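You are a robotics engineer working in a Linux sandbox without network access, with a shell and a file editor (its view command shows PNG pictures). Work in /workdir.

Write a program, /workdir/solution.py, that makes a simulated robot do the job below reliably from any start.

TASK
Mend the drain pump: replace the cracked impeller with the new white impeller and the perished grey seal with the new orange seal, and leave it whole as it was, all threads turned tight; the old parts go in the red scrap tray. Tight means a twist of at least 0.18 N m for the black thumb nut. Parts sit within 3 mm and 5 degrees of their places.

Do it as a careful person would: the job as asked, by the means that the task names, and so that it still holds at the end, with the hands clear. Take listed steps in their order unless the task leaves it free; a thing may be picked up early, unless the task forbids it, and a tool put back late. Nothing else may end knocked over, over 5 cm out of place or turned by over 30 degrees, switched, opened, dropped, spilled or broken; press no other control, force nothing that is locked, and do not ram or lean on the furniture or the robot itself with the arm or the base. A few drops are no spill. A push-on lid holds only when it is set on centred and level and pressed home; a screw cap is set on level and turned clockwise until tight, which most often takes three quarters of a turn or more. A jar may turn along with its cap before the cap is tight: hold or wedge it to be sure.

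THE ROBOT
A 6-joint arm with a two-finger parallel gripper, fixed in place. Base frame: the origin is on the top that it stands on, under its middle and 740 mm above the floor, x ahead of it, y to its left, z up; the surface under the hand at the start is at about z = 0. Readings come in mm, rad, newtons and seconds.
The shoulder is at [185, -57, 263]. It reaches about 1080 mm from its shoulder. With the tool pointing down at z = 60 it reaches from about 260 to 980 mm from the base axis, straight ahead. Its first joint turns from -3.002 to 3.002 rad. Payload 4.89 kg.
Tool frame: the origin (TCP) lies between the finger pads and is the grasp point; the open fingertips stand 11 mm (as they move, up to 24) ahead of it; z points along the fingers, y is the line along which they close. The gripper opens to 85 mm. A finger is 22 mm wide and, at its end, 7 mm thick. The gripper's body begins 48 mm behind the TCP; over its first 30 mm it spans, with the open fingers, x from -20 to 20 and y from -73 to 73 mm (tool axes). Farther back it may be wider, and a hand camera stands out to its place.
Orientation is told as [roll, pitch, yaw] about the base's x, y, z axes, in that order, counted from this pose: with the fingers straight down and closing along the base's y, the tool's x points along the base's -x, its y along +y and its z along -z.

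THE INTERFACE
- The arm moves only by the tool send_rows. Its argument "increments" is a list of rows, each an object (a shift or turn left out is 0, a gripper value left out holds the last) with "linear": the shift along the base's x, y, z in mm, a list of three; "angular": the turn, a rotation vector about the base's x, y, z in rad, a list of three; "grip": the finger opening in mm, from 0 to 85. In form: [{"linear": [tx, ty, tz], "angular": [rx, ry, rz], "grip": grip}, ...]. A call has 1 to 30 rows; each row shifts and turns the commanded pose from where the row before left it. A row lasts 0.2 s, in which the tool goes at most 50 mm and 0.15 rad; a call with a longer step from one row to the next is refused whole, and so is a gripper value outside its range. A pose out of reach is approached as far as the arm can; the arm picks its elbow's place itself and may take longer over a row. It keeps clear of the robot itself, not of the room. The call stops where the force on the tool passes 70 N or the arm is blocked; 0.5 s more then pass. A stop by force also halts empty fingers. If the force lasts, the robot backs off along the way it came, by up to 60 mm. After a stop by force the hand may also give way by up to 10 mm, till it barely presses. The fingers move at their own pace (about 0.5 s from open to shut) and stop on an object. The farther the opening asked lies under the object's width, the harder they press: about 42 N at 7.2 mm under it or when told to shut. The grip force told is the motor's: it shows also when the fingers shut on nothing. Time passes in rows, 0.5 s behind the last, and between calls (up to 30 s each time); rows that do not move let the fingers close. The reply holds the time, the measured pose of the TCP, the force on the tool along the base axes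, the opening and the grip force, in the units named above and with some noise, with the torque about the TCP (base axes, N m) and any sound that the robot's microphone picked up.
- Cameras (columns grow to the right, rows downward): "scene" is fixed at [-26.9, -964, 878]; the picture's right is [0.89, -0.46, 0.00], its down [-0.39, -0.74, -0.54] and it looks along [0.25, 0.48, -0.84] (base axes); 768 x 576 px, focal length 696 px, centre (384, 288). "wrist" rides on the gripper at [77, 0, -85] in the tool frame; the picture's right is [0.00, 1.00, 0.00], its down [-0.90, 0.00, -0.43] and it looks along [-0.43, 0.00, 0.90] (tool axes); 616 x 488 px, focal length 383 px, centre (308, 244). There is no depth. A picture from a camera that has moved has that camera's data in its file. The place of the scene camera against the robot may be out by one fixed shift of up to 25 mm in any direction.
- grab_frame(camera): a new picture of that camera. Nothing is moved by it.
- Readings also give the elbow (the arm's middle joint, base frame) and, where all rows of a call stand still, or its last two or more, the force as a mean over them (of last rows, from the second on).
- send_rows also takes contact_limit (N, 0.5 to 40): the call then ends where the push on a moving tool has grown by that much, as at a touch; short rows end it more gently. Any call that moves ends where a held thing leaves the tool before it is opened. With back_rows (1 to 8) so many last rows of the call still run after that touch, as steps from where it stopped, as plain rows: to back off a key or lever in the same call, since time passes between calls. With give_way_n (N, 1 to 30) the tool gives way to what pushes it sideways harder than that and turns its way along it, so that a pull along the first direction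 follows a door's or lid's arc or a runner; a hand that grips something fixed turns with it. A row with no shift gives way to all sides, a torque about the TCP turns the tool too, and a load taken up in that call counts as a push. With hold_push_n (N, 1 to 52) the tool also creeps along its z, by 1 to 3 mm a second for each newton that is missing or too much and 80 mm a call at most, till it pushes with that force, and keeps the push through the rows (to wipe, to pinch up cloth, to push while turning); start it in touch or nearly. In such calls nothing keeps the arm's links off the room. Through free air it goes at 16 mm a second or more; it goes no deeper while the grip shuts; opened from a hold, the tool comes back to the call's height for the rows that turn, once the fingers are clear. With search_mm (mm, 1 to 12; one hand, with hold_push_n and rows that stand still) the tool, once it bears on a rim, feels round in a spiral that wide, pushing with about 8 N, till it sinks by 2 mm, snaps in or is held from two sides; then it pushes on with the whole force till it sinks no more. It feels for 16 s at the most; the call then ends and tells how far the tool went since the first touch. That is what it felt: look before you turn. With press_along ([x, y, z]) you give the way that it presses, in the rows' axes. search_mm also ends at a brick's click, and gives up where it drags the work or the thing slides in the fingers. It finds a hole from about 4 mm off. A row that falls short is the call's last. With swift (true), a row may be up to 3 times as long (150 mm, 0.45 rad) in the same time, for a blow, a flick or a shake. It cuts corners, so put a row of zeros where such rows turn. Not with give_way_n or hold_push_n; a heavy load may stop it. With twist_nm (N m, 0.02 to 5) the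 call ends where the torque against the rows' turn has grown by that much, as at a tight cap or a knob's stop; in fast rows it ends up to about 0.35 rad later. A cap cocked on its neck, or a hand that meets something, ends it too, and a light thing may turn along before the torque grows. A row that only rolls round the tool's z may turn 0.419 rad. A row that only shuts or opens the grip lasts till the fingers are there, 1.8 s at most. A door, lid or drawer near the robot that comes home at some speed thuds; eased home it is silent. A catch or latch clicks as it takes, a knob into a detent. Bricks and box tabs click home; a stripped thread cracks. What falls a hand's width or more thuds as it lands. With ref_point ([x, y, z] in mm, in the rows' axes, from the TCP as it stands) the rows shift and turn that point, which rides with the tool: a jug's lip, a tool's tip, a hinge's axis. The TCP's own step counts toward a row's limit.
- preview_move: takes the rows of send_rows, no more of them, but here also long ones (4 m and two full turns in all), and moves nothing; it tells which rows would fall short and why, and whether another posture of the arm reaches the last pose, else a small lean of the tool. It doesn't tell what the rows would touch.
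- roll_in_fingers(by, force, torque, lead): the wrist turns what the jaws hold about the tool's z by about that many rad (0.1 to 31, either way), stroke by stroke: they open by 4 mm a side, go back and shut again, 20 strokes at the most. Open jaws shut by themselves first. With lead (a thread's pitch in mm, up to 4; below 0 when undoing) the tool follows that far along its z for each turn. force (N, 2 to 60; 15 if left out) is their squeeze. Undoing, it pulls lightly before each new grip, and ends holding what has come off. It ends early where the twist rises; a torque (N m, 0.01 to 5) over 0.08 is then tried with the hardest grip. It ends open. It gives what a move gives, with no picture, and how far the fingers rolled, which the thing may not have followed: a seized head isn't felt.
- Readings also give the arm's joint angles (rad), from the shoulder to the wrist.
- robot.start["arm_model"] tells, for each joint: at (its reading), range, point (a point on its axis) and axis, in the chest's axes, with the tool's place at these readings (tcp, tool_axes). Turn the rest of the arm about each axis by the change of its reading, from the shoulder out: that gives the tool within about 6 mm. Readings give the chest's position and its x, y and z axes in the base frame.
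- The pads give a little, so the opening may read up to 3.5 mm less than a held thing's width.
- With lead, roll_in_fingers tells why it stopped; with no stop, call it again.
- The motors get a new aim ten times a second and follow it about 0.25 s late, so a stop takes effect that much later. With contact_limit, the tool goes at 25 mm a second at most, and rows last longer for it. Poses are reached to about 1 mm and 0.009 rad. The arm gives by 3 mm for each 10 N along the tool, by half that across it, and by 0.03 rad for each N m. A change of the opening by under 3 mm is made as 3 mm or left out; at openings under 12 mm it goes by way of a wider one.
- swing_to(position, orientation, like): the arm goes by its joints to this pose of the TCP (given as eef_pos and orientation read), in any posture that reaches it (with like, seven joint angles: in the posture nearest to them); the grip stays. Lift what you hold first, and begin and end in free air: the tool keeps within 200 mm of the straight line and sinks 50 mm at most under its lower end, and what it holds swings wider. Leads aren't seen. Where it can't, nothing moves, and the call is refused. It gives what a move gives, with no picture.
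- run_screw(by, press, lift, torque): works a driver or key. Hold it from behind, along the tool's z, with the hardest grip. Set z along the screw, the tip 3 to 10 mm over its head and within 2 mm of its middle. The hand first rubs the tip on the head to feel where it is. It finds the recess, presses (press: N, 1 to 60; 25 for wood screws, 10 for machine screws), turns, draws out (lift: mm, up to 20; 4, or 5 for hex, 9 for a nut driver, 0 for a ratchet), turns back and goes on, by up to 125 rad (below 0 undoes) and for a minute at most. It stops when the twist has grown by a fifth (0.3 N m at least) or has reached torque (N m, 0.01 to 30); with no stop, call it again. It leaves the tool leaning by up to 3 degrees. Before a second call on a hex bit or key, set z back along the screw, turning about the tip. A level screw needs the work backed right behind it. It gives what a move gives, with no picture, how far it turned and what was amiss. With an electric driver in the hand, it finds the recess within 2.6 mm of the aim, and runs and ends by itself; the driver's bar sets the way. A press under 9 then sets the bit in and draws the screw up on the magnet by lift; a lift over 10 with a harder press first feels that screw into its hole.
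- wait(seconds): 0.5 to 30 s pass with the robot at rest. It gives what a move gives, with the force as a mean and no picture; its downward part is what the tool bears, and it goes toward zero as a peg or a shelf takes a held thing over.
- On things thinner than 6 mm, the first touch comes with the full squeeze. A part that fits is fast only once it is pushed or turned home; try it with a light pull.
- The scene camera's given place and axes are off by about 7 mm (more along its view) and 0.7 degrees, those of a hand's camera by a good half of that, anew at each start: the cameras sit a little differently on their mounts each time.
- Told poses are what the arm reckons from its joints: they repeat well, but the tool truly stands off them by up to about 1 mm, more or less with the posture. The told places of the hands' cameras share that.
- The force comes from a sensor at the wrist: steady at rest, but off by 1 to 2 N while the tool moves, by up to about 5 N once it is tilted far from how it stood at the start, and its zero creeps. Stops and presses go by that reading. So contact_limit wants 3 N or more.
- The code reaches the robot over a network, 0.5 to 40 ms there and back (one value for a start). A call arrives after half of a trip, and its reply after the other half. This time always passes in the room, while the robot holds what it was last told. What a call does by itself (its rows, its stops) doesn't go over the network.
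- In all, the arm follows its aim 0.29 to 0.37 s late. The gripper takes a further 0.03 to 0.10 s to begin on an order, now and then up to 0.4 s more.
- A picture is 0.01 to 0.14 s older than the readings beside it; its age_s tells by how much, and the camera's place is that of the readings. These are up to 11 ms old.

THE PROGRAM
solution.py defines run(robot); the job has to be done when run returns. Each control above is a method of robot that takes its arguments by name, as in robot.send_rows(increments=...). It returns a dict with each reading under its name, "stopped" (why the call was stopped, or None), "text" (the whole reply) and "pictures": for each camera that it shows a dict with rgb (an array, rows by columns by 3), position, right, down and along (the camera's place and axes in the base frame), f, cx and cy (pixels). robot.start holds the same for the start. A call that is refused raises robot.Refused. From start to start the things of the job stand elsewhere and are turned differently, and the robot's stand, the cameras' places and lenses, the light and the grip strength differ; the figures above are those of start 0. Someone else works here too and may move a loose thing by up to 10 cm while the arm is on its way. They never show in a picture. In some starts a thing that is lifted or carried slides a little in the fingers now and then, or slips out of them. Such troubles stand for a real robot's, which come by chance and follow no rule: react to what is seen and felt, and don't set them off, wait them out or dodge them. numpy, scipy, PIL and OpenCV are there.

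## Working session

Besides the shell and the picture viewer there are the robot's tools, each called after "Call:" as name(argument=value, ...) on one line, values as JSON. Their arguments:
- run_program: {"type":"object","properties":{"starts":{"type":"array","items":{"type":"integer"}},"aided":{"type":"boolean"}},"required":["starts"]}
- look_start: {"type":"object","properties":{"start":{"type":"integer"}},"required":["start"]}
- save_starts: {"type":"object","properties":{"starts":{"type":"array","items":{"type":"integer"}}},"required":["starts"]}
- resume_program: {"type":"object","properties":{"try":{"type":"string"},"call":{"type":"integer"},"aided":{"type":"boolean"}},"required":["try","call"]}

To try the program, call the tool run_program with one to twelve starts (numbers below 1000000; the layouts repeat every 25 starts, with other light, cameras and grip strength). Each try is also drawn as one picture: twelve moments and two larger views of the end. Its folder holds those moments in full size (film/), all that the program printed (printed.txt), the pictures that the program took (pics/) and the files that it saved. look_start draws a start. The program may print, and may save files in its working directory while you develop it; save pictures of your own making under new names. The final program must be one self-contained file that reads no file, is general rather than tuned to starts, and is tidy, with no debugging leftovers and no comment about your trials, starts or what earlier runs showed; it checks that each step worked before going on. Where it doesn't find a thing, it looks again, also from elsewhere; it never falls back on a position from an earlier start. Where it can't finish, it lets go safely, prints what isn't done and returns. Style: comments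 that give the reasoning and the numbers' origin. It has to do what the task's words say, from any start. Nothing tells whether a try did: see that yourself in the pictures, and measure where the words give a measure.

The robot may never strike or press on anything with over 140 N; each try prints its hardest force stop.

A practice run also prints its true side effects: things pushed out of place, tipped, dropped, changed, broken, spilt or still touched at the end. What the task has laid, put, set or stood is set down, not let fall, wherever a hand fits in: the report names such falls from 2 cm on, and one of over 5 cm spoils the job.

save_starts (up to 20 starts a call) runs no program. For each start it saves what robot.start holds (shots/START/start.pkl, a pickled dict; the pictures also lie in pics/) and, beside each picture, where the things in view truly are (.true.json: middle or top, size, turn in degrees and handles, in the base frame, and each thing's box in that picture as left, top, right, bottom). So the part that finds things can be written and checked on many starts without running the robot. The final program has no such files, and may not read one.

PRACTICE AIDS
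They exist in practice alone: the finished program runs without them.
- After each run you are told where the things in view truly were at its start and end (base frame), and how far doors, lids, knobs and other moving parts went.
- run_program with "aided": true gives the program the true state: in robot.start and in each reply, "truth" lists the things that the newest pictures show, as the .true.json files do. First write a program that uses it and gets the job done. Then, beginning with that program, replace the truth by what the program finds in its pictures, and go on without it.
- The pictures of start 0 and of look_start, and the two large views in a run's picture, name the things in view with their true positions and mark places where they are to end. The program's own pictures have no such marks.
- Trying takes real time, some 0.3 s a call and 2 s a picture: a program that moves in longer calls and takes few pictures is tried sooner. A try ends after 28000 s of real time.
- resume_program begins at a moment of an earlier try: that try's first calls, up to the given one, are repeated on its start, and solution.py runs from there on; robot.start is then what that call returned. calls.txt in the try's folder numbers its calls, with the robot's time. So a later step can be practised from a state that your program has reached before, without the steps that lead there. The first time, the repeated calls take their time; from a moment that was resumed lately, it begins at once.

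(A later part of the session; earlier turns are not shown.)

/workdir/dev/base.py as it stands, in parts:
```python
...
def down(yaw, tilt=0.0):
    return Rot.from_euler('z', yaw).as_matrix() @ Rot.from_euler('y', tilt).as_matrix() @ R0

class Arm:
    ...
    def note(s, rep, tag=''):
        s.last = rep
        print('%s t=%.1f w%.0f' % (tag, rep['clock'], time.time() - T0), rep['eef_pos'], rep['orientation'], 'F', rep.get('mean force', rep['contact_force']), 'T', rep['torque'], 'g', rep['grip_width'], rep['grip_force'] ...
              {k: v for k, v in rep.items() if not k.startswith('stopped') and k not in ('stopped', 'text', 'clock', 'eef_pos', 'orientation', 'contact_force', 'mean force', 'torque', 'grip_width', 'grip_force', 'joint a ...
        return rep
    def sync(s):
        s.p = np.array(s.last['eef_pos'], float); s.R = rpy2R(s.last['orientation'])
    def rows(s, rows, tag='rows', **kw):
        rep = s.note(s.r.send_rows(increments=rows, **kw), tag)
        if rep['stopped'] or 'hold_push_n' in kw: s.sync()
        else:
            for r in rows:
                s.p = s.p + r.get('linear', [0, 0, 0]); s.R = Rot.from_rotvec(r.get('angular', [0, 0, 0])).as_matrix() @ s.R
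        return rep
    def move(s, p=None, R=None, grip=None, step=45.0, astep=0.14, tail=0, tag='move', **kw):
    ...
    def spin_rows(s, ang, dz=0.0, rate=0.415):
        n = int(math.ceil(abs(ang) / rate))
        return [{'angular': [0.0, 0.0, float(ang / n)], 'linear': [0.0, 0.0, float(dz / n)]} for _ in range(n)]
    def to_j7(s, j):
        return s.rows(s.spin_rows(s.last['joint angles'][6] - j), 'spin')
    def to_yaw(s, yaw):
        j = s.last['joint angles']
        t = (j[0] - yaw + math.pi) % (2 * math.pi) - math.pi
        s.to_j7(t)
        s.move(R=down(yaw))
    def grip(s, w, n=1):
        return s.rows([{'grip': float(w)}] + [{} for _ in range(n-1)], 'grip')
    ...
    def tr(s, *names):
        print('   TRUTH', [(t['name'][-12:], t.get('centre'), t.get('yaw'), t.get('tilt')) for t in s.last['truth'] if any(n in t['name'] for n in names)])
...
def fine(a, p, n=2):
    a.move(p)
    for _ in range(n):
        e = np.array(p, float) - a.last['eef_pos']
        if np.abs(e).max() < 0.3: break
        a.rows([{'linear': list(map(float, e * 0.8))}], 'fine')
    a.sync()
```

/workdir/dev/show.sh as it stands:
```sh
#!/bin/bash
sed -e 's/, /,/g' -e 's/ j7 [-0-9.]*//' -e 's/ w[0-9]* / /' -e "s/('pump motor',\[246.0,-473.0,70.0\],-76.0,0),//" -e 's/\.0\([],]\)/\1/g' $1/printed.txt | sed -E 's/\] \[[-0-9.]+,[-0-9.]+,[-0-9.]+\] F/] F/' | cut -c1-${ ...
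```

```bash
cd /workdir; bash dev/show.sh $(ls -d runs/* | tail -1) 330 | sed -e "s/stopped in row/SR/" -e "s/'ck thumb nut',//g" -e "s/: the torque grew by the amount asked; the commanded pose.*  \[/ TW [/" | cut -c1-300
```

```text
move t=480.9 [232.2,-419.9,184.5] F [-0.2,0,-0.6] T [0,-0.06,0.01] g 34.4 0.1  
spin t=482.2 [233.1,-420.2,184.7] F [-0.1,0,-0.5] T [-0.01,-0.04,0.01] g 34.4 0.0  
move t=483.1 [233.1,-420.2,184.7] F [0,-0.1,-0.3] T [0,-0.03,0] g 34.4 0.0  
move t=484.8 [249.2,-240.1,184.9] F [-0.1,0.1,-0.4] T [-0.01,-0.03,0.01] g 40.3 0.1  
move t=486.2 [249.5,-240.1,80.1] F [0.1,0.1,0.4] T [-0.02,-0.02,0.01] g 40.3 0.0  
move t=487.1 [249.1,-240.3,38.9] F [-0.1,-0.3,0.4] T [0.04,-0.03,0.01] g 40.3 0.1  
fine t=488.0 [250.6,-240.1,38.5] F [0,-0.1,0.3] T [0.01,-0.01,0.02] g 40.3 0.1  
fine t=488.9 [250,-241.1,38.4] F [0.2,-0.2,0.3] T [0.05,0.01,0.03] g 40.3 0.1  
grip t=490.4 [250,-241,38.4] F [0.24,0.07,0.49] T [0,0.02,0.03] g 26.6 20.2  
move t=491.9 [249.7,-240.1,184.9] F [-0.1,0.2,-0.4] T [-0.05,-0.04,0] g 26.6 20.9  
move t=493.9 [258.6,-524.1,184.6] F [0.1,0.3,-0.2] T [-0.04,0.03,0.04] g 26.6 20.4  
spin t=495.2 [258.6,-524.1,184.4] F [0.3,0.4,0.2] T [-0.05,0.02,0.02] g 26.6 20.3  
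move t=496.4 [258.6,-524.2,159.6] F [0.3,-0.3,0.2] T [0.03,0.03,0.01] g 26.6 20.5  
fine t=497.3 [258.6,-524.2,159.6] F [0.1,-0.4,0.3] T [0.03,0,0.01] g 26.6 20.3  
fine t=498.2 [259.2,-525.2,160.3] F [0.3,-0.4,-0.2] T [0.04,0.02,0] g 26.6 20.6    [([233,-420,126],-80,0),([259,-526,140],49,0)]
move t=500.6 [258.7,-525,152.6] F [0.1,0,0.7] T [0.01,0.03,0.02] g 26.6 20.5 SR 10: the force on the tool changed by as much as was asked; t   [([233,-420,126],-80,0),([259,-525,132],50,0)]
turn t=504.5 [258.8,-525.1,151.6] F [-0.3,-0.3,0.2] T [0.01,-0.03,0.05] g 26.6 20.1    [('pump chamber',[232,-475,111],-77,2),([233,-420,126],-80,0),([259,-525,131],83,0)]
rows t=505.6 [258.8,-525,151.5] F [-0.07,-0.11,0.11] T [0,-0.02,0.02] g 34.0 0.0  
spin t=509.1 [258.8,-524.9,151.1] F [0.3,-0.2,-0.2] T [0,0.02,0.01] g 34.0 0.1  
move t=510.0 [258.6,-524.9,151.1] F [0.2,-0.1,-0.1] T [0,0.01,0] g 34.0 0.1  
grip t=511.3 [258.5,-524.9,151.2] F [0.01,-0.15,0.18] T [0.02,0,0] g 26.6 19.8  
turn t=515.6 [258.6,-525,150.2] F [-0.3,0.7,3.3] T [-0.07,-0.02,0.04] g 26.6 20.8    [('pump chamber',[232,-475,111],-77,2),([233,-420,126],-80,0),([259,-525,130],116,0)]
rows t=516.6 [259.7,-525.4,149.2] F [0.23,0.22,0.78] T [-0.01,0.04,0.01] g 34.0 0.1  
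spin t=520.1 [259.2,-525,149.5] F [0,-0.2,0.2] T [0.04,-0.02,0.02] g 34.0 0.0  
move t=521.0 [259.2,-525,149.4] F [0,-0.1,0.1] T [0.02,-0.02,0.01] g 34.0 0.0  
grip t=522.3 [258.8,-524.9,149.4] F [-0.39,-0.32,0.39] T [0.05,0,0.01] g 26.6 20.1  
turn t=525.8 [258.7,-525.1,148.4] F [0.3,0.7,3] T [-0.08,0.03,0.05] g 26.6 20.0    [('pump chamber',[232,-475,111],-77,2),([233,-420,126],-80,0),([259,-525,129],150,0)]
rows t=527.4 [258.8,-524.9,147.2] F [0.29,0.26,0.43] T [-0.05,0.05,0.02] g 34.0 0.0  
spin t=530.8 [258.9,-524.7,147.4] F [0,0.5,0.2] T [-0.09,0.02,0.02] g 34.0 0.1  
move t=531.7 [258.4,-525.4,149.1] F [0.5,0.4,0] T [-0.06,0.06,0.01] g 34.0 0.0  
grip t=533.0 [258.7,-525.4,149.2] F [0.54,0.29,0.13] T [-0.04,0.04,0] g 26.3 20.2  
turn t=536.5 [258.9,-525.3,148.1] F [-0.2,0.1,2.6] T [0.01,0.06,0.07] g 26.3 20.0    [('pump chamber',[232,-475,111],-77,1),([233,-420,126],-80,0),([259,-525,128],-176,0)]
rows t=537.6 [258.9,-525.3,147.3] F [0.01,-0.1,0.53] T [0.02,-0.04,0.01] g 33.7 0.1  
spin t=541.1 [259,-525.1,147.6] F [0.4,0.4,-0.1] T [-0.07,0.02,0.02] g 33.7 0.0  
move t=541.9 [259,-525.1,147.5] F [0.2,0.4,-0.3] T [-0.07,0,0.02] g 33.7 0.1  
grip t=543.0 [258.8,-525.1,147.6] F [0.06,0.37,0.04] T [-0.08,0.01,0] g 25.9 20.4  
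turn t=548.9 [258.7,-525.1,146.6] F [0.2,-0.4,0.7] T [0,0.11,0.1] g 25.9 20.5    [('pump chamber',[232,-476,110],-77,1),([233,-420,126],-80,0),([259,-525,127],-142,0)]
rows t=550.0 [258.7,-525.1,146.5] F [0.31,-0.41,0.02] T [0.05,0.02,0.02] g 34.4 0.1  
spin t=553.6 [258.4,-525.4,146.2] F [0.2,0.3,0.2] T [-0.05,0.04,0.02] g 34.4 0.2  
move t=554.5 [258.9,-524.6,146.2] F [-0.3,0,0.2] T [-0.01,-0.06,0.02] g 34.4 0.1  
grip t=555.7 [258.7,-524.6,146.3] F [-0.43,0.03,0.55] T [-0.01,-0.14,0.02] g 26.3 19.7  
turn t=559.5 [258.8,-525.3,145.7] F [0.2,0.2,0.4] T [-0.13,0.17,-0.11] g 26.3 19.9 SR 7 TW [('pump chamber',[232,-476,110],-77,1),([233,-420,126],-80,0),([259,-525,127],76,0)]
rows t=560.5 [258.8,-525.3,145.7] F [0.22,0.21,-0.16] T [-0.04,0.02,0.02] g 34.4 0.0  
spin t=562.4 [258.8,-525.3,145.5] F [0.1,0.6,0] T [-0.1,0.01,0.02] g 34.4 0.1  
move t=563.3 [258.8,-525.2,146.6] F [-0.2,0.7,-0.2] T [-0.12,-0.03,0.01] g 34.4 0.1  
grip t=564.4 [258.6,-525.2,146.7] F [-0.38,0.74,-0.03] T [-0.11,0.02,0.02] g 26.6 20.0  
turn t=565.3 [258.5,-525.2,146.6] F [0.2,0.6,-0.6] T [-0.1,-0.01,-0.08] g 26.6 19.6 SR 3 TW [('pump chamber',[232,-476,110],-77,1),([233,-420,126],-80,0),([259,-525,127],63,0)]
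rows t=566.4 [258.5,-525.2,146.6] F [-0.14,0.42,0.18] T [-0.07,-0.02,0] g 34.0 0.1  
spin t=567.3 [258.5,-525.2,146.5] F [0.1,0.3,-0.2] T [-0.04,-0.01,0.02] g 34.0 0.0  
move t=568.2 [258.5,-525.2,146.5] F [0,0.3,-0.4] T [-0.05,-0.02,0.03] g 34.0 0.0  
rows t=569.1 [258.5,-525.2,146.5] F [0.1,0.34,-0.32] T [-0.04,-0.02,0.03] g 37.4 0.0  
spin t=570.4 [258.4,-525.1,146.4] F [0.1,0.1,-0.1] T [-0.02,0,0.01] g 37.4 0.0  
grip t=571.6 [258.4,-525,146.5] F [-0.03,0.36,0.47] T [-0.03,0.02,-0.01] g 26.6 41.8    [('pump chamber',[232,-476,110],-77,1),([233,-420,126],-80,0),([259,-525,127],66,0)]
LIM 1 0.12
tight t=572.5 [258.4,-525,146.4] F [-0.1,0.5,0.1] T [-0.07,-0.03,-0.11] g 26.6 41.6 SR 2 TW [('pump chamber',[232,-476,110],-77,1),([233,-420,126],-80,0),([259,-525,127],65,0)]
SR 2: the torque grew by the amount asked; the commanded pose is now the measured one
   twist [-0.03,-0.03]
rows t=575.6 [258.4,-525,146.4] F [-0.07,0.69,-0.08] T [-0.1,0,0] g 35.5 0.1  
move t=576.5 [258.6,-525,174.6] F [0,0,-0.7] T [-0.02,0,0] g 35.5 0.1  
move t=577.8 [233.4,-420.3,175.2] F [0.1,0.3,-0.2] T [-0.04,0,0.02] g 35.5 0.0  
move t=578.7 [233,-420,144] F [0.2,0,0.2] T [-0.01,-0.01,0.02] g 35.5 0.0  
rows t=579.6 [233.1,-420,144] F [0.26,0.16,0.13] T [-0.03,0,0.01] g 35.5 0.0  
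spin t=580.5 [233.1,-420,144] F [0.1,0.3,0.4] T [-0.05,-0.02,0.03] g 35.5 0.1  
grip t=581.7 [233,-420,144.1] F [-0.02,0.56,0.71] T [-0.11,-0.05,0.03] g 26.3 41.8    [('pump chamber',[232,-476,110],-77,1),([233,-420,126],-80,0),([259,-525,127],65,0)]
LIM 0 0.12
tight t=582.6 [233.1,-419.9,143.9] F [0.9,0.5,0.1] T [-0.03,-0.03,-0.51] g 25.9 41.9 SR 2 TW [('pump chamber',[232,-476,110],-77,1),([233,-420,126],-79,0),([259,-525,127],66,0)]
SR 2: the torque grew by the amount asked; the commanded pose is now the measured one
   twist [-0.15,-0.02]
rows t=585.7 [233.1,-419.9,143.9] F [0.08,0.03,-0.28] T [-0.01,-0.03,0.02] g 35.9 0.0  
move t=586.6 [233,-419.8,175.5] F [0.1,0.3,-0.7] T [-0.05,0,0.02] g 35.9 0.1  
move t=587.9 [258.7,-524.9,174.6] F [-0.1,0.2,0.2] T [-0.05,-0.02,0.02] g 35.9 0.1  
move t=588.8 [258.6,-525,144.4] F [-0.1,0,0] T [-0.02,-0.04,0.02] g 35.9 0.1  
fine t=589.6 [258.6,-525,143.6] F [0,0,-0.1] T [-0.01,-0.01,0.02] g 35.9 0.0  
fine t=590.5 [258.6,-525,143.9] F [0.1,-0.1,0.1] T [0,0,0.03] g 35.9 0.1  
rows t=591.4 [258.6,-525,143.8] F [0.05,-0.11,-0.12] T [0.01,0.01,0.02] g 35.9 0.0  
spin t=592.3 [258.6,-525,143.8] F [-0.3,-0.1,0.5] T [0.02,-0.05,0.01] g 35.9 0.0  
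grip t=593.6 [258.5,-524.9,143.9] F [-0.66,0.62,0.91] T [-0.01,-0.07,0] g 26.6 42.6    [('pump chamber',[232,-476,110],-77,1),([233,-420,126],-77,0),([259,-525,127],66,0)]
LIM 1 0.2
tight t=601.2 [258.6,-524.8,143.6] F [1.2,1.4,0.2] T [-0.1,0.2,-0.08] g 26.6 42.0 SR 23 TW [('pump chamber',[232,-476,110],-77,0),([233,-420,126],-77,0),([259,-525,127],-35,0)]
SR 23: the torque grew by the amount asked; the commanded pose is now the measured one
   twist [0.02,0.05]
rows t=604.4 [258.6,-524.8,143.6] F [-0.15,0.1,0.33] T [-0.03,-0.02,0.01] g 36.3 0.0  
move t=605.2 [258.6,-524.6,174.7] F [-0.2,-0.1,-0.7] T [0.02,-0.04,0] g 36.3 0.0  
move t=606.5 [232.6,-419.8,174.7] F [0,-0.3,-0.2] T [0.04,-0.01,0.02] g 36.3 0.1  
move t=607.4 [232.9,-420.3,144.2] F [0.3,-0.2,-0.1] T [0.03,0.03,0.01] g 36.3 0.0  
rows t=608.3 [232.9,-420.3,144.3] F [0.18,-0.16,0.06] T [0.01,-0.02,0.02] g 36.3 0.1  
spin t=610.0 [233,-420.5,144.1] F [-0.1,0.3,0] T [-0.05,-0.03,0.02] g 36.3 0.1  
grip t=611.2 [232.8,-420.2,144.1] F [-0.62,1.31,0.49] T [-0.18,-0.11,0] g 26.3 41.7    [('pump chamber',[232,-476,110],-77,0),([233,-420,126],-77,0),([259,-525,127],-34,0)]
LIM 0 0.2
tight t=612.1 [232.7,-420.2,143.9] F [-0.5,0,0] T [-0.04,-0.01,-0.46] g 25.9 41.3 SR 2 TW [('pump chamber',[232,-476,110],-77,0),([233,-420,126],-77,0),([259,-525,127],-34,0)]
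SR 2: the torque grew by the amount asked; the commanded pose is now the measured one
   twist [-0.15,0]
rows t=615.2 [232.7,-420.3,143.9] F [-0.04,-0.35,-0.25] T [-0.01,0.04,0.01] g 35.9 0.1  
rows t=616.1 [232.7,-420.2,143.9] F [0.41,0.11,0.11] T [-0.03,0.01,0.02] g 35.9 0.0  
spin t=617.0 [232.7,-420.2,143.9] F [0.5,0.2,0.1] T [-0.03,0.05,0.01] g 35.9 0.0  
grip t=618.3 [232.8,-420.2,144] F [0.41,0.52,0.62] T [-0.17,-0.05,-0.05] g 25.9 42.3    [('pump chamber',[232,-476,110],-77,0),([233,-420,126],-76,0),([259,-525,127],-34,0)]
LIM 0 0.3
tight t=619.2 [232.8,-420.1,143.8] F [0.1,0.1,0.2] T [-0.06,-0.09,-0.41] g 25.9 41.4 SR 2 TW [('pump chamber',[232,-476,110],-77,0),([233,-420,126],-76,0),([259,-525,127],-34,0)]
SR 2: the torque grew by the amount asked; the commanded pose is now the measured one
   twist [-0.12,-0.08]
rows t=622.3 [232.8,-420.2,143.7] F [-0.32,0.11,-0.2] T [0.02,-0.06,0.03] g 35.9 0.0  
rows t=623.1 [232.8,-420.1,143.7] F [-0.33,0.22,0.16] T [-0.06,-0.09,0.02] g 35.9 0.1  
spin t=624.0 [232.8,-420.2,143.7] F [-0.1,0.1,-0.1] T [-0.02,-0.04,0.01] g 35.9 0.1  
grip t=625.3 [232.8,-420.1,143.7] F [-0.14,0.27,0.46] T [0.12,0.12,0.16] g 25.9 41.5    [('pump chamber',[232,-476,110],-77,0),([233,-420,126],-75,0),([259,-525,127],-34,0)]
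LIM 0 0.4
tight t=626.2 [232.5,-420.3,143.2] F [0.2,0.3,-0.3] T [-0.07,-0.03,-0.33] g 25.9 41.4 SR 3 TW [('pump chamber',[232,-476,110],-77,0),([233,-420,126],-76,0),([259,-525,127],-34,0)]
SR 3: the torque grew by the amount asked; the commanded pose is now the measured one
   twist [-0.07,-0.02]
rows t=629.3 [232.6,-420.3,143.7] F [-0.19,0.05,-0.48] T [0.01,-0.04,0] g 35.9 0.0  
rows t=630.2 [232.6,-420.2,143.7] F [-0.2,0.11,-0.24] T [-0.04,-0.05,0.01] g 35.9 0.0  
spin t=631.1 [232.6,-420.2,143.6] F [0,0,-0.2] T [0,-0.03,0.01] g 35.9 0.1  
grip t=632.4 [232.6,-420.2,143.7] F [-0.2,0.25,0.3] T [0.13,0.14,0.09] g 25.9 41.8    [('pump chamber',[232,-476,110],-77,0),([233,-420,126],-75,0),([259,-525,127],-34,0)]
LIM 0 0.5
tight t=633.4 [232.7,-420.1,143.1] F [-0.2,0.1,-0.6] T [-0.05,-0.11,-0.23] g 26.3 41.1 SR 3 TW [('pump chamber',[232,-476,110],-77,1),([233,-420,126],-76,0),([259,-525,127],-34,0)]
SR 3: the torque grew by the amount asked; the commanded pose is now the measured one
   twist [-0.09,-0.01]
rows t=636.5 [232.7,-420.2,143.7] F [-0.3,0.35,-0.77] T [-0.09,-0.04,0.01] g 35.9 0.1  
```

```bash
cd /workdir; grep -n -E " (467.4|468.3) s" runs/011_start0/calls.txt; cat > dev/e11.py <<'EOF'
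def tq(a, n=3):
    v = [a.r.wait(seconds=0.5)['torque'][2] for _ in range(n)]
    print('   twist', v)
    return np.mean(v)
def nz(a, st):
    return [t for t in a.last['truth'] if 'nut' in t['name'] and np.hypot(*(np.array(t['centre'][:2]) - st)) < 10][0]['centre'][2]
def run(robot):
    a = Arm(robot)
    S = [(232.9, -420.2), (258.8, -524.9)]
    a.move([*S[0], 185]); a.to_yaw(0.25)
    src, st = (249.9, -240.4), S[1]
    a.move([*src, 185], down(1.9), grip=40); a.move([*src, 80], tail=1)
    fine(a, [*src, 38.5]); a.grip(24, 2)
    a.move([*src, 185]); a.move([*st, 185]); a.to_j7(-2.85)
    fine(a, [*st, 160]); a.tr('nut')
    a.move([*st, 145], contact_limit=3, step=1.0); a.tr('nut')
    for k in range(9):
        if k: a.grip(24, 1)
        rep = a.rows(a.spin_rows(-5.7, -0.907), 'turn', twist_nm=0.15); a.tr('nut', 'chamber')
        a.rows([{'grip': 34}]); a.to_j7(-2.85); a.sync()
        a.move([*st, nz(a, st) + 19.5])
        if rep['stopped']: break
    for n, lim in [(0, 0.15), (0, 0.2), (0, 0.25), (0, 0.3), (1, 0.2), (1, 0.3), (0, 0.3)]:
        st = S[n]
        if np.hypot(*(a.p[:2] - st)) > 5:
            a.move([*a.p[:2], 175], grip=36); a.move([*st, 175]); fine(a, [*st, 144])
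        a.rows([{'grip': 36}]); a.to_j7(-2.8); a.grip(0, 2); a.tr('nut', 'chamber')
        print('LIM', n, lim)
        for i in range(2):
            rep = a.rows(a.spin_rows(-2.7, -0.43, 0.09 if lim < 0.25 else 0.04)[:30], 'tight', twist_nm=lim); a.tr('nut', 'chamber', 'motor')
            if rep['stopped']: break
        a.rows([{'grip': 36}]); a.sync(); a.tr('nut')
    a.to_j7(0)
    rep = robot.roll_in_fingers(by=2.0, force=30, torque=0.3, lead=1.0); a.note(rep); print(rep['text']); a.sync(); a.tr('nut', 'chamber', 'motor')
EOF
cat dev/base.py dev/e11.py > solution.py
```

```text
284:284 467.4 s send_rows
285:285 468.3 s send_rows
```

Call:
resume_program(try="runs/011_start0", call=285, aided=true)

```text
start 0: the program crashed; ended at 484 s after 14 calls; force stops 0; side effects: wp nut2 is still touched; picture: runs/015_start0/film.png
truly, at the start (base frame, mm): pump motor middle [246.0, -473.0, 70.0], turned -76.0 degrees; new orange seal middle [366.0, -293.0, 15.0], turned -47.0 degrees; grey pump chamber middle [233.0, -476.0, 110.0], turned -76.0 degrees; new white impeller middle [128.0, -357.0, 21.0], turned -79.0 degrees; black thumb nut middle [233.0, -420.0, 126.0], turned -76.0 degrees; black thumb nut middle [259.0, -525.0, 126.0], turned -76.0 degrees; tray top [192.0, -734.0, 13.0], turned -94.0 degrees
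truly, at the end (base frame, mm): pump motor middle [246.0, -473.0, 70.0], turned -76.0 degrees; grey pump chamber middle [233.0, -477.0, 110.0], turned -76.0 degrees; black thumb nut middle [233.0, -420.0, 127.0], turned -113.0 degrees; black thumb nut middle [255.0, -320.0, 141.0], turned -29.0 degrees; cracked impeller middle [192.0, -696.0, 25.0], turned -77.0 degrees; perished grey seal middle [189.0, -762.0, 19.0], turned -76.0 degrees; tray top [192.0, -734.0, 13.0], turned -94.0 degrees; pump repair board middle [257.0, -529.0, 5.0], turned -94.0 degrees; drain pump leaflet middle [527.0, -518.0, 133.0], turned -94.0 degrees; red scrap tray middle [192.0, -734.0, 23.0], turned -94.0 degrees
 -0.06, 0.01] g 34.4 0.0 j7 -1.73  
move t=474.2 w279 [248.0, -262.6, 185.1] [0.009, 0.006, 1.689] F [0.1, -0.2, 0.0] T [0.02, 0.0, 0.01] g 40.3 0.2 j7 -3.06  {'out of reach, approached as far as the arm can': 'row 11 (row 11: joint 6 at its end (1 is at the shoulder); short by 7.0 mm and 0.07 rad)'}
move t=475.7 w280 [248.0, -262.8, 80.2] [0.009, 0.004, 1.688] F [0.1, 0.5, 0.6] T [-0.06, 0.0, 0.02] g 40.3 0.1 j7 -3.058  
move t=476.6 w281 [248.6, -262.1, 38.8] [0.009, 0.002, 1.688] F [-0.1, -0.6, 0.3] T [0.08, -0.05, 0.03] g 40.3 0.0 j7 -3.056  
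fine t=477.4 w282 [249.9, -245.3, 38.2] [0.009, 0.006, 1.688] F [-0.4, -0.4, -0.3] T [0.05, -0.09, 0.0] g 40.3 0.0 j7 -3.039  
fine t=478.3 w282 [249.2, -241.6, 38.1] [0.009, 0.004, 1.688] F [0.1, -0.4, 0.0] T [0.04, -0.03, 0.0] g 40.3 0.0 j7 -3.037  
grip t=479.8 w285 [249.2, -241.7, 38.1] [0.009, 0.004, 1.688] F [0.07, -0.37, 0.15] T [0.06, 0.02, 0.01] g 26.6 20.1 j7 -3.037  
move t=481.3 w289 [250.3, -239.5, 185.6] [0.009, 0.004, 1.688] F [0.2, 0.4, -0.5] T [-0.07, 0.0, 0.03] g 26.6 20.4 j7 -3.033  
move t=482.6 w291 [255.2, -320.8, 185.0] [0.009, 0.004, 1.679] F [0.1, 0.4, -0.5] T [-0.09, 0.01, 0.03] g 26.6 20.3 j7 -3.061  {'out of reach, approached as far as the arm can': 'row 3 (row 3: joint 6 at its end (1 is at the shoulder); short by 41.0 mm and 0.017 rad)'}
spin t=483.5 w292 [255.2, -320.7, 185.5] [0.009, 0.003, 1.473] F [0.3, 0.5, 0.1] T [-0.07, 0.02, 0.03] g 26.6 19.9 j7 -2.855  
move t=484.3 w293 [255.3, -321.0, 160.9] [0.009, 0.003, 1.473] F [0.1, 0.3, 0.4] T [-0.07, 0.02, 0.02] g 26.6 20.5 j7 -2.855  
Traceback (most recent call last):
  File "solution.py", line 92, in run
    fine(a, [*st, 160]); a.tr('nut')
    ~~~~^^^^^^^^^^^^^^^
  File "solution.py", line 76, in fine
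    a.rows([{'linear': list(map(float, e * 0.8))}], 'fine')
    ~~~~~~^^^^^^^^^^^^^^^^^^^^^^^^^^^^^^^^^^^^^^^^^^^^^^^^^
  File "solution.py", line 25, in rows
    rep = s.note(s.r.send_rows(increments=rows, **kw), tag)
                 ~~~~~~~~~~~~~^^^^^^^^^^^^^^^^^^^^^^^
Refused: row 1 steps farther than a row can; nothing moved
```

```bash
cd /workdir; bash dev/show.sh $(ls -d runs/* | tail -1) 330 | sed -e "s/stopped in row/SR/" -e "s/'ck thumb nut',//g" -e "s/: the torque grew by the amount asked; the commanded pose.*  \[/ TW [/" | grep -v -E "^(move|spin|fine)" | cut -c1-300
```

```text
grip t=479.8 [249.2,-241.7,38.1] F [0.07,-0.37,0.15] T [0.06,0.02,0.01] g 26.6 20.1  
Traceback (most recent call last):
  File "solution.py",line 92,in run
    fine(a,[*st,160]); a.tr('nut')
    ~~~~^^^^^^^^^^^^^^^
  File "solution.py",line 76,in fine
    a.rows([{'linear': list(map(float,e * 0.8))}],'fine')
    ~~~~~~^^^^^^^^^^^^^^^^^^^^^^^^^^^^^^^^^^^^^^^^^^^^^^^^^
  File "solution.py",line 25,in rows
    rep = s.note(s.r.send_rows(increments=rows,**kw),tag)
                 ~~~~~~~~~~~~~^^^^^^^^^^^^^^^^^^^^^^^
Refused: row 1 steps farther than a row can; nothing moved
```

```bash
cd /workdir; sed -i 's/down(1.9)/down(-1.5)/' dev/e11.py; cat dev/base.py dev/e11.py > solution.py
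```

```text
(no output)
```

Call:
resume_program(try="runs/011_start0", call=285, aided=true)

```text
start 0: the program crashed; ended at 615 s after 86 calls; force stops 0; side effects: none; picture: runs/016_start0/film.png
truly, at the start (base frame, mm): pump motor middle [246.0, -473.0, 70.0], turned -76.0 degrees; new orange seal middle [366.0, -293.0, 15.0], turned -47.0 degrees; grey pump chamber middle [233.0, -476.0, 110.0], turned -76.0 degrees; new white impeller middle [128.0, -357.0, 21.0], turned -79.0 degrees; black thumb nut middle [233.0, -420.0, 126.0], turned -76.0 degrees; black thumb nut middle [259.0, -525.0, 126.0], turned -76.0 degrees; tray top [192.0, -734.0, 13.0], turned -94.0 degrees
truly, at the end (base frame, mm): pump motor middle [246.0, -473.0, 70.0], turned -76.0 degrees; grey pump chamber middle [233.0, -477.0, 110.0], turned -76.0 degrees; black thumb nut middle [233.0, -420.0, 126.0], turned 30.0 degrees; black thumb nut middle [259.0, -525.0, 126.0], turned 130.0 degrees; cracked impeller middle [192.0, -696.0, 25.0], turned -77.0 degrees; perished grey seal middle [189.0, -762.0, 19.0], turned -76.0 degrees; tray top [192.0, -734.0, 13.0], turned -94.0 degrees; pump repair board middle [257.0, -529.0, 5.0], turned -94.0 degrees; red scrap tray middle [192.0, -734.0, 23.0], turned -94.0 degrees; drain pump leaflet middle [527.0, -518.0, 133.0], turned -94.0 degrees
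5] T [-0.02, 0.0, 0.01] g 35.9 0.0 j7 -2.765  
fine t=609.1 w261 [258.8, -525.0, 143.6] [0.0, 0.011, 1.318] F [-0.2, -0.1, 0.5] T [0.01, -0.04, 0.01] g 35.9 0.0 j7 -2.765  
rows t=610.0 w262 [258.8, -525.0, 143.6] [0.0, 0.011, 1.318] F [-0.05, -0.14, 0.5] T [0.0, -0.02, 0.02] g 35.9 0.0 j7 -2.765  
spin t=610.9 w263 [258.8, -525.0, 143.6] [0.0, 0.011, 1.353] F [0.1, 0.6, 0.7] T [-0.08, 0.0, 0.01] g 35.9 0.0 j7 -2.801  
grip t=612.1 w267 [258.6, -525.0, 143.7] [0.0, 0.011, 1.353] F [-0.37, 0.68, 0.97] T [-0.03, 0.06, -0.06] g 26.6 42.3 j7 -2.801  
   TRUTH [('pump chamber', [233.0, -477.0, 110.0], -76.0, 0), ('ck thumb nut', [233.0, -420.0, 126.0], 30.0, 0), ('ck thumb nut', [259.0, -525.0, 126.0], 133.0, 0)]
LIM 1 0.2
tight t=613.0 w270 [258.6, -525.0, 143.4] [0.0, 0.011, 1.34] F [-0.2, -0.4, 0.0] T [0.03, -0.07, -0.25] g 26.6 41.7 j7 -2.789 stopped in row 2: the torque grew by the amount asked; the commanded pose i 
   TRUTH [('pump motor', [246.0, -473.0, 70.0], -76.0, 0), ('pump chamber', [233.0, -477.0, 110.0], -76.0, 0), ('ck thumb nut', [233.0, -420.0, 126.0], 30.0, 0), ('ck thumb nut', [259.0, -525.0, 126.0], 130.0, 0)]
rows t=614.0 w272 [258.6, -525.0, 143.4] [0.0, 0.01, 1.351] F [-0.12, -0.11, -0.07] T [0.02, -0.04, 0.03] g 36.3 0.1 j7 -2.8  
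   TRUTH [('ck thumb nut', [233.0, -420.0, 126.0], 30.0, 0), ('ck thumb nut', [259.0, -525.0, 126.0], 130.0, 0)]
rows t=614.9 w272 [258.6, -525.0, 143.4] [0.0, 0.01, 1.351] F [0.02, -0.05, 0.26] T [0.0, -0.03, 0.03] g 36.3 0.1 j7 -2.8  
Traceback (most recent call last):
  File "solution.py", line 104, in run
    a.rows([{'grip': 36}]); a.to_j7(-2.8); a.grip(0, 2); a.tr('nut', 'chamber')
                            ~~~~~~~^^^^^^
  File "solution.py", line 47, in to_j7
    return s.rows(s.spin_rows(s.last['joint angles'][6] - j), 'spin')
           ~~~~~~^^^^^^^^^^^^^^^^^^^^^^^^^^^^^^^^^^^^^^^^^^^^^^^^^^^^
  File "solution.py", line 25, in rows
    rep = s.note(s.r.send_rows(increments=rows, **kw), tag)
                 ~~~~~~~~~~~~~^^^^^^^^^^^^^^^^^^^^^^^
Refused: the rows must be a list of 1 to 30 entries
```

```bash
cd /workdir; bash dev/show.sh $(ls -d runs/* | tail -1) 330 | sed -e "s/stopped in row/SR/" -e "s/'ck thumb nut',//g" -e "s/: the torque grew by the amount asked; the commanded pose.*  \[/ TW [/" | grep -v -E "^(move|spin|fine)" | cut -c1-300
```

```text
grip t=480.2 [249.7,-240.2,38.2] F [-0.37,0.02,0.48] T [0.03,-0.11,0.02] g 26.3 20.4  
turn t=495.2 [258.6,-525,151.4] F [0.6,0.9,3.4] T [0.02,0.08,0.05] g 26.3 19.7    [('pump chamber',[233,-477,110],-76,0),([233,-420,127],-113,0),([259,-525,131],-176,0)]
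rows t=496.8 [258.6,-525,150.9] F [0,0.21,0.27] T [-0.04,-0.03,0.02] g 33.7 0.1  
grip t=502.4 [258.9,-524.7,150.6] F [-0.87,0.3,0.46] T [0.01,-0.03,0] g 25.9 20.5  
turn t=505.9 [258.8,-525.1,149.6] F [-0.4,0.1,0.1] T [-0.02,0,0.03] g 25.9 20.5    [('pump chamber',[233,-477,110],-76,0),([233,-420,127],-113,0),([259,-525,130],-142,0)]
rows t=507.4 [258.8,-525.1,149.6] F [0.04,-0.07,-0.04] T [-0.03,-0.03,0.01] g 34.4 0.1  
grip t=513.1 [258.8,-524.7,150.2] F [0.48,-0.4,0] T [0,0.01,0.02] g 26.3 20.0  
turn t=516.6 [258.7,-525,149.2] F [0,0.4,2.8] T [0.03,-0.14,0.05] g 26.3 19.9    [('pump chamber',[233,-477,110],-76,0),([233,-420,127],-113,0),([259,-525,129],-109,0)]
rows t=517.7 [258.9,-524.7,148] F [0.19,-0.13,0.64] T [0.03,-0.01,0.04] g 34.4 0.0  
grip t=523.4 [259,-524.7,149.4] F [0.08,-0.45,-0.5] T [0.06,-0.03,0.01] g 26.3 19.5  
turn t=527.3 [258.9,-524.7,148.2] F [0.4,0,2.8] T [-0.02,-0.01,0.02] g 26.3 20.2    [('pump chamber',[233,-477,110],-76,0),([233,-420,127],-113,0),([259,-525,128],-76,0)]
rows t=528.9 [258.7,-524.6,147.2] F [0.04,-0.27,0.11] T [0.01,-0.02,0.01] g 33.7 0.1  
grip t=534.5 [258.8,-524.9,147.7] F [0.65,0.51,0.1] T [-0.01,0.01,0.02] g 26.6 20.1  
turn t=538.4 [258.7,-524.8,146.8] F [-0.3,0.3,3.3] T [0.02,-0.06,0.03] g 26.6 20.5    [('pump chamber',[233,-477,110],-76,0),([233,-420,127],-113,0),([259,-525,127],-43,0)]
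rows t=539.5 [258.5,-525,145.6] F [-0.11,0.19,1.2] T [0,-0.04,0.02] g 34.0 0.1  
grip t=545.1 [258.7,-524.6,146.1] F [-0.13,-0.32,-0.17] T [0.04,-0.05,0.02] g 26.6 19.4  
turn t=549.0 [258.4,-524.6,145.2] F [-2.7,1.3,0.8] T [-0.01,0,0.03] g 26.6 20.5    [('pump chamber',[233,-477,110],-76,0),([233,-420,127],-113,0),([259,-525,127],-10,0)]
rows t=550.1 [258.9,-524.7,145.2] F [-0.5,0.23,0.22] T [-0.01,0.01,0.02] g 34.0 0.1  
grip t=555.8 [258.8,-525.2,147] F [0.2,-0.04,0.27] T [-0.02,-0.01,0.01] g 26.6 20.4  
turn t=558.6 [258.9,-524.8,146.2] F [-0.1,-1.4,-0.2] T [0.04,-0.05,0] g 25.9 18.3 SR 12 TW [('pump chamber',[233,-477,110],-76,0),([233,-420,127],-113,0),([259,-525,126],130,0)]
rows t=559.7 [258.9,-524.8,146.2] F [-0.11,0.54,-0.09] T [-0.1,-0.02,0.02] g 34.4 0.2  
rows t=567.2 [233.2,-420.3,144] F [0.02,0.55,0.29] T [-0.1,-0.02,0.02] g 34.4 0.0  
grip t=569.4 [233.1,-420.3,144] F [-0.5,0.06,0.98] T [0.03,-0.01,0.02] g 26.3 41.8    [('pump chamber',[233,-477,110],-76,0),([233,-420,127],-113,0),([259,-525,126],133,0)]
LIM 0 0.15
tight t=577.0 [233.1,-419.8,143.5] F [-0.6,-1,0.3] T [0.02,-0.08,0] g 26.3 41.8    [('pump chamber',[233,-477,110],-76,0),([233,-420,126],97,0),([259,-525,126],133,0)]
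tight t=580.6 [233.3,-419.9,143.4] F [-0.1,2.8,0.1] T [-0.13,-0.15,-0.11] g 26.3 41.9 SR 10 TW [('pump chamber',[233,-477,110],-76,0),([233,-420,126],51,0),([259,-525,126],133,0)]
rows t=582.8 [233.1,-419.7,142.1] F [0.06,0.06,-0.4] T [0.05,-0.04,0.02] g 35.9 0.1    [([233,-420,126],51,0),([259,-525,126],133,0)]
rows t=583.7 [233.1,-419.7,142.1] F [-0.03,-0.25,-0.13] T [0.03,-0.06,0.03] g 35.9 0.0  
grip t=587.4 [233.1,-419.2,142] F [-0.31,-0.2,-0.08] T [-0.11,-0.33,-0.1] g 26.6 41.6    [('pump chamber',[233,-477,110],-76,0),([233,-420,126],51,0),([259,-525,126],133,0)]
LIM 0 0.2
tight t=588.5 [233.1,-419.2,141.9] F [0.1,-0.6,0.4] T [0.15,0.33,-0.14] g 26.6 41.8 SR 3 TW [('pump chamber',[233,-477,110],-76,0),([233,-420,126],46,0),([259,-525,126],133,0)]
rows t=589.6 [233.1,-419.2,141.9] F [0.21,-0.04,0.09] T [0.01,-0.01,0.02] g 36.3 0.1    [([233,-420,126],46,0),([259,-525,126],133,0)]
rows t=590.5 [233.1,-419.2,141.9] F [0.25,-0.09,0.04] T [-0.01,0,0.02] g 36.3 0.1  
grip t=592.7 [233.1,-419.2,141.9] F [-0.3,0.06,0.55] T [0.03,0.36,0.06] g 26.6 41.9    [('pump chamber',[233,-477,110],-76,0),([233,-420,126],46,0),([259,-525,126],133,0)]
LIM 0 0.25
tight t=597.9 [233.5,-419.2,141.8] F [0.5,1,0.8] T [0.01,0.09,-0.3] g 25.9 41.5 SR 15 TW [('pump chamber',[233,-477,110],-76,0),([233,-420,126],30,0),([259,-525,126],133,0)]
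rows t=598.9 [233.5,-419.2,141.8] F [0.24,0.19,-0.22] T [-0.04,0.02,0.03] g 35.9 0.1    [([233,-420,126],30,0),([259,-525,126],133,0)]
rows t=599.8 [233.5,-419.2,141.8] F [0.18,0.25,-0.22] T [-0.05,0,0.04] g 35.9 0.1  
grip t=602.2 [233.3,-419.1,141.6] F [-1.24,0.53,0.54] T [-0.15,-0.22,0.01] g 25.9 41.2    [('pump chamber',[233,-477,110],-76,0),([233,-420,126],30,0),([259,-525,126],133,0)]
LIM 0 0.3
tight t=603.2 [233.3,-419.1,141.6] F [0.4,-0.1,0.5] T [0.06,0.15,-0.31] g 25.9 41.6 SR 3 TW [('pump chamber',[233,-477,110],-76,0),([233,-420,126],30,0),([259,-525,126],133,0)]
rows t=604.3 [233.3,-419.1,141.6] F [0.26,-0.09,0.19] T [0.01,0,0.02] g 35.9 0.0    [([233,-420,126],30,0),([259,-525,126],133,0)]
rows t=610.0 [258.8,-525,143.6] F [-0.05,-0.14,0.5] T [0,-0.02,0.02] g 35.9 0.0  
grip t=612.1 [258.6,-525,143.7] F [-0.37,0.68,0.97] T [-0.03,0.06,-0.06] g 26.6 42.3    [('pump chamber',[233,-477,110],-76,0),([233,-420,126],30,0),([259,-525,126],133,0)]
LIM 1 0.2
tight t=613.0 [258.6,-525,143.4] F [-0.2,-0.4,0] T [0.03,-0.07,-0.25] g 26.6 41.7 SR 2 TW [('pump chamber',[233,-477,110],-76,0),([233,-420,126],30,0),([259,-525,126],130,0)]
rows t=614.0 [258.6,-525,143.4] F [-0.12,-0.11,-0.07] T [0.02,-0.04,0.03] g 36.3 0.1    [([233,-420,126],30,0),([259,-525,126],130,0)]
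rows t=614.9 [258.6,-525,143.4] F [0.02,-0.05,0.26] T [0,-0.03,0.03] g 36.3 0.1  
Traceback (most recent call last):
  File "solution.py",line 104,in run
    a.rows([{'grip': 36}]); a.to_j7(-2.8); a.grip(0,2); a.tr('nut','chamber')
                            ~~~~~~~^^^^^^
  File "solution.py",line 47,in to_j7
    return s.rows(s.spin_rows(s.last['joint angles'][6] - j),'spin')
           ~~~~~~^^^^^^^^^^^^^^^^^^^^^^^^^^^^^^^^^^^^^^^^^^^^^^^^^^^^
  File "solution.py",line 25,in rows
    rep = s.note(s.r.send_rows(increments=rows,**kw),tag)
                 ~~~~~~~~~~~~~^^^^^^^^^^^^^^^^^^^^^^^
Refused: the rows must be a list of 1 to 30 entries
```

```bash
cd /workdir; cat dev/mont.py; ls runs/004_start0 runs/005_start0 runs/006_start0 runs/007_start0 runs/008_start0 runs/010_start0 | grep -E "pkl|runs" | tr '\n' ' '; cat start0/pics/000_wrist.json; python3 dev/mont.py /tmp/m.png 3 0.85 runs/004_start0/top1.png runs/004_start0/obl1.png runs/004_start0/obl2.png runs/005_start0/n0.png runs/004_start0/imp1.png runs/004_start0/seal1.png
```

```text
import sys, cv2, numpy as np
# usage: mont.py out cols scale file[:x0,y0,x1,y1][:r] ...
out, cols, sc = sys.argv[1], int(sys.argv[2]), float(sys.argv[3])
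ims = []
for a in sys.argv[4:]:
    parts = a.split(':')
    im = cv2.imread(parts[0])
    for q in parts[1:]:
        if q == 'r': im = im[::-1, ::-1]
        elif q == 'g': im = (255 * (im / 255.) ** 0.55).astype(np.uint8)
        else:
            x0, y0, x1, y1 = map(int, q.split(',')); im = im[y0:y1, x0:x1]
    ims.append(cv2.resize(np.ascontiguousarray(im), None, fx=sc, fy=sc, interpolation=cv2.INTER_CUBIC if sc > 1 else cv2.INTER_AREA))
h = max(i.shape[0] for i in ims); w = max(i.shape[1] for i in ims)
rows = (len(ims) + cols - 1) // cols
M = np.zeros((rows * h, cols * w, 3), np.uint8)
for k, i in enumerate(ims):
    M[k // cols * h:k // cols * h + i.shape[0], k % cols * w:k % cols * w + i.shape[1]] = i
cv2.imwrite(out, M)
runs/004_start0: imp1.pkl imp2.pkl imp3.pkl leaf1.pkl leaf2.pkl obl1.pkl obl2.pkl seal1.pkl top1.pkl runs/005_start0: n0.pkl n1.pkl n2.pkl runs/006_start0: c0.pkl c1.pkl c2.pkl c3.pkl c4.pkl n3.pkl n4.pkl n5.pkl n6.pkl runs/007_start0: ch0.pkl i0.pkl i1.pkl i2.pkl i3.pkl i4.pkl i5.pkl i6.pkl n0.pkl s0.pkl runs/008_start0: j0.pkl j1.pkl j2.pkl j3.pkl j4.pkl k0.pkl k1.pkl k2.pkl k3.pkl k4.pkl k5.pkl l0.pkl l1.pkl l2.pkl l3.pkl l4.pkl l5.pkl l6.pkl l7.pkl l8.pkl l9.pkl t0.pkl t1.pkl runs/010_start0: j2.pkl j3.pkl j4.pkl j5.pkl j6.pkl k0.pkl k1.pkl k2.pkl l0.pkl l3.pkl l4.pkl l5.pkl l6.pkl l7.pkl m0.pkl m1.pkl m2.pkl m3.pkl m4.pkl m5.pkl t1.pkl {"position": [-115.5, -537.5, 443.9], "right": [0.0019, 1.0, 0.0002], "down": [0.9021, -0.0018, 0.4314], "along": [0.4314, -0.0006, -0.9021], "f": 382.7, "cx": 308.0, "cy": 244.0, "age_s": 0.033}
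```

View /tmp/m.png

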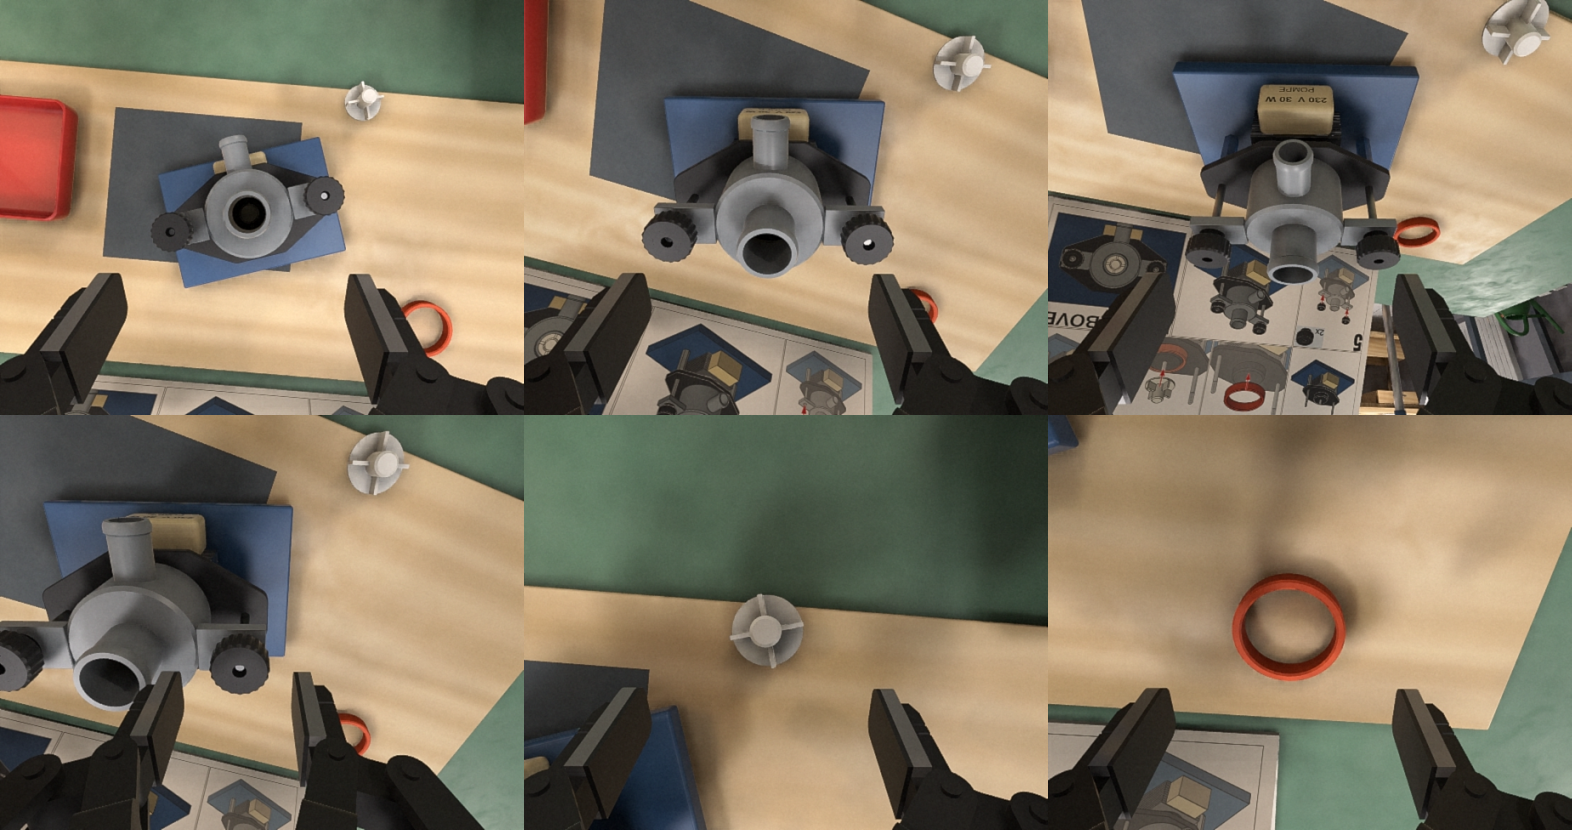

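```bash
cd /workdir; python3 dev/mont.py /tmp/m.png 3 0.85 runs/007_start0/ch0.png runs/007_start0/i0.png runs/008_start0/j0.png runs/010_start0/k0.png runs/010_start0/l3.png runs/010_start0/l5.png runs/010_start0/m1.png runs/011_start0/c2.png runs/011_start0/n02.png
```

```text
(no output)
```

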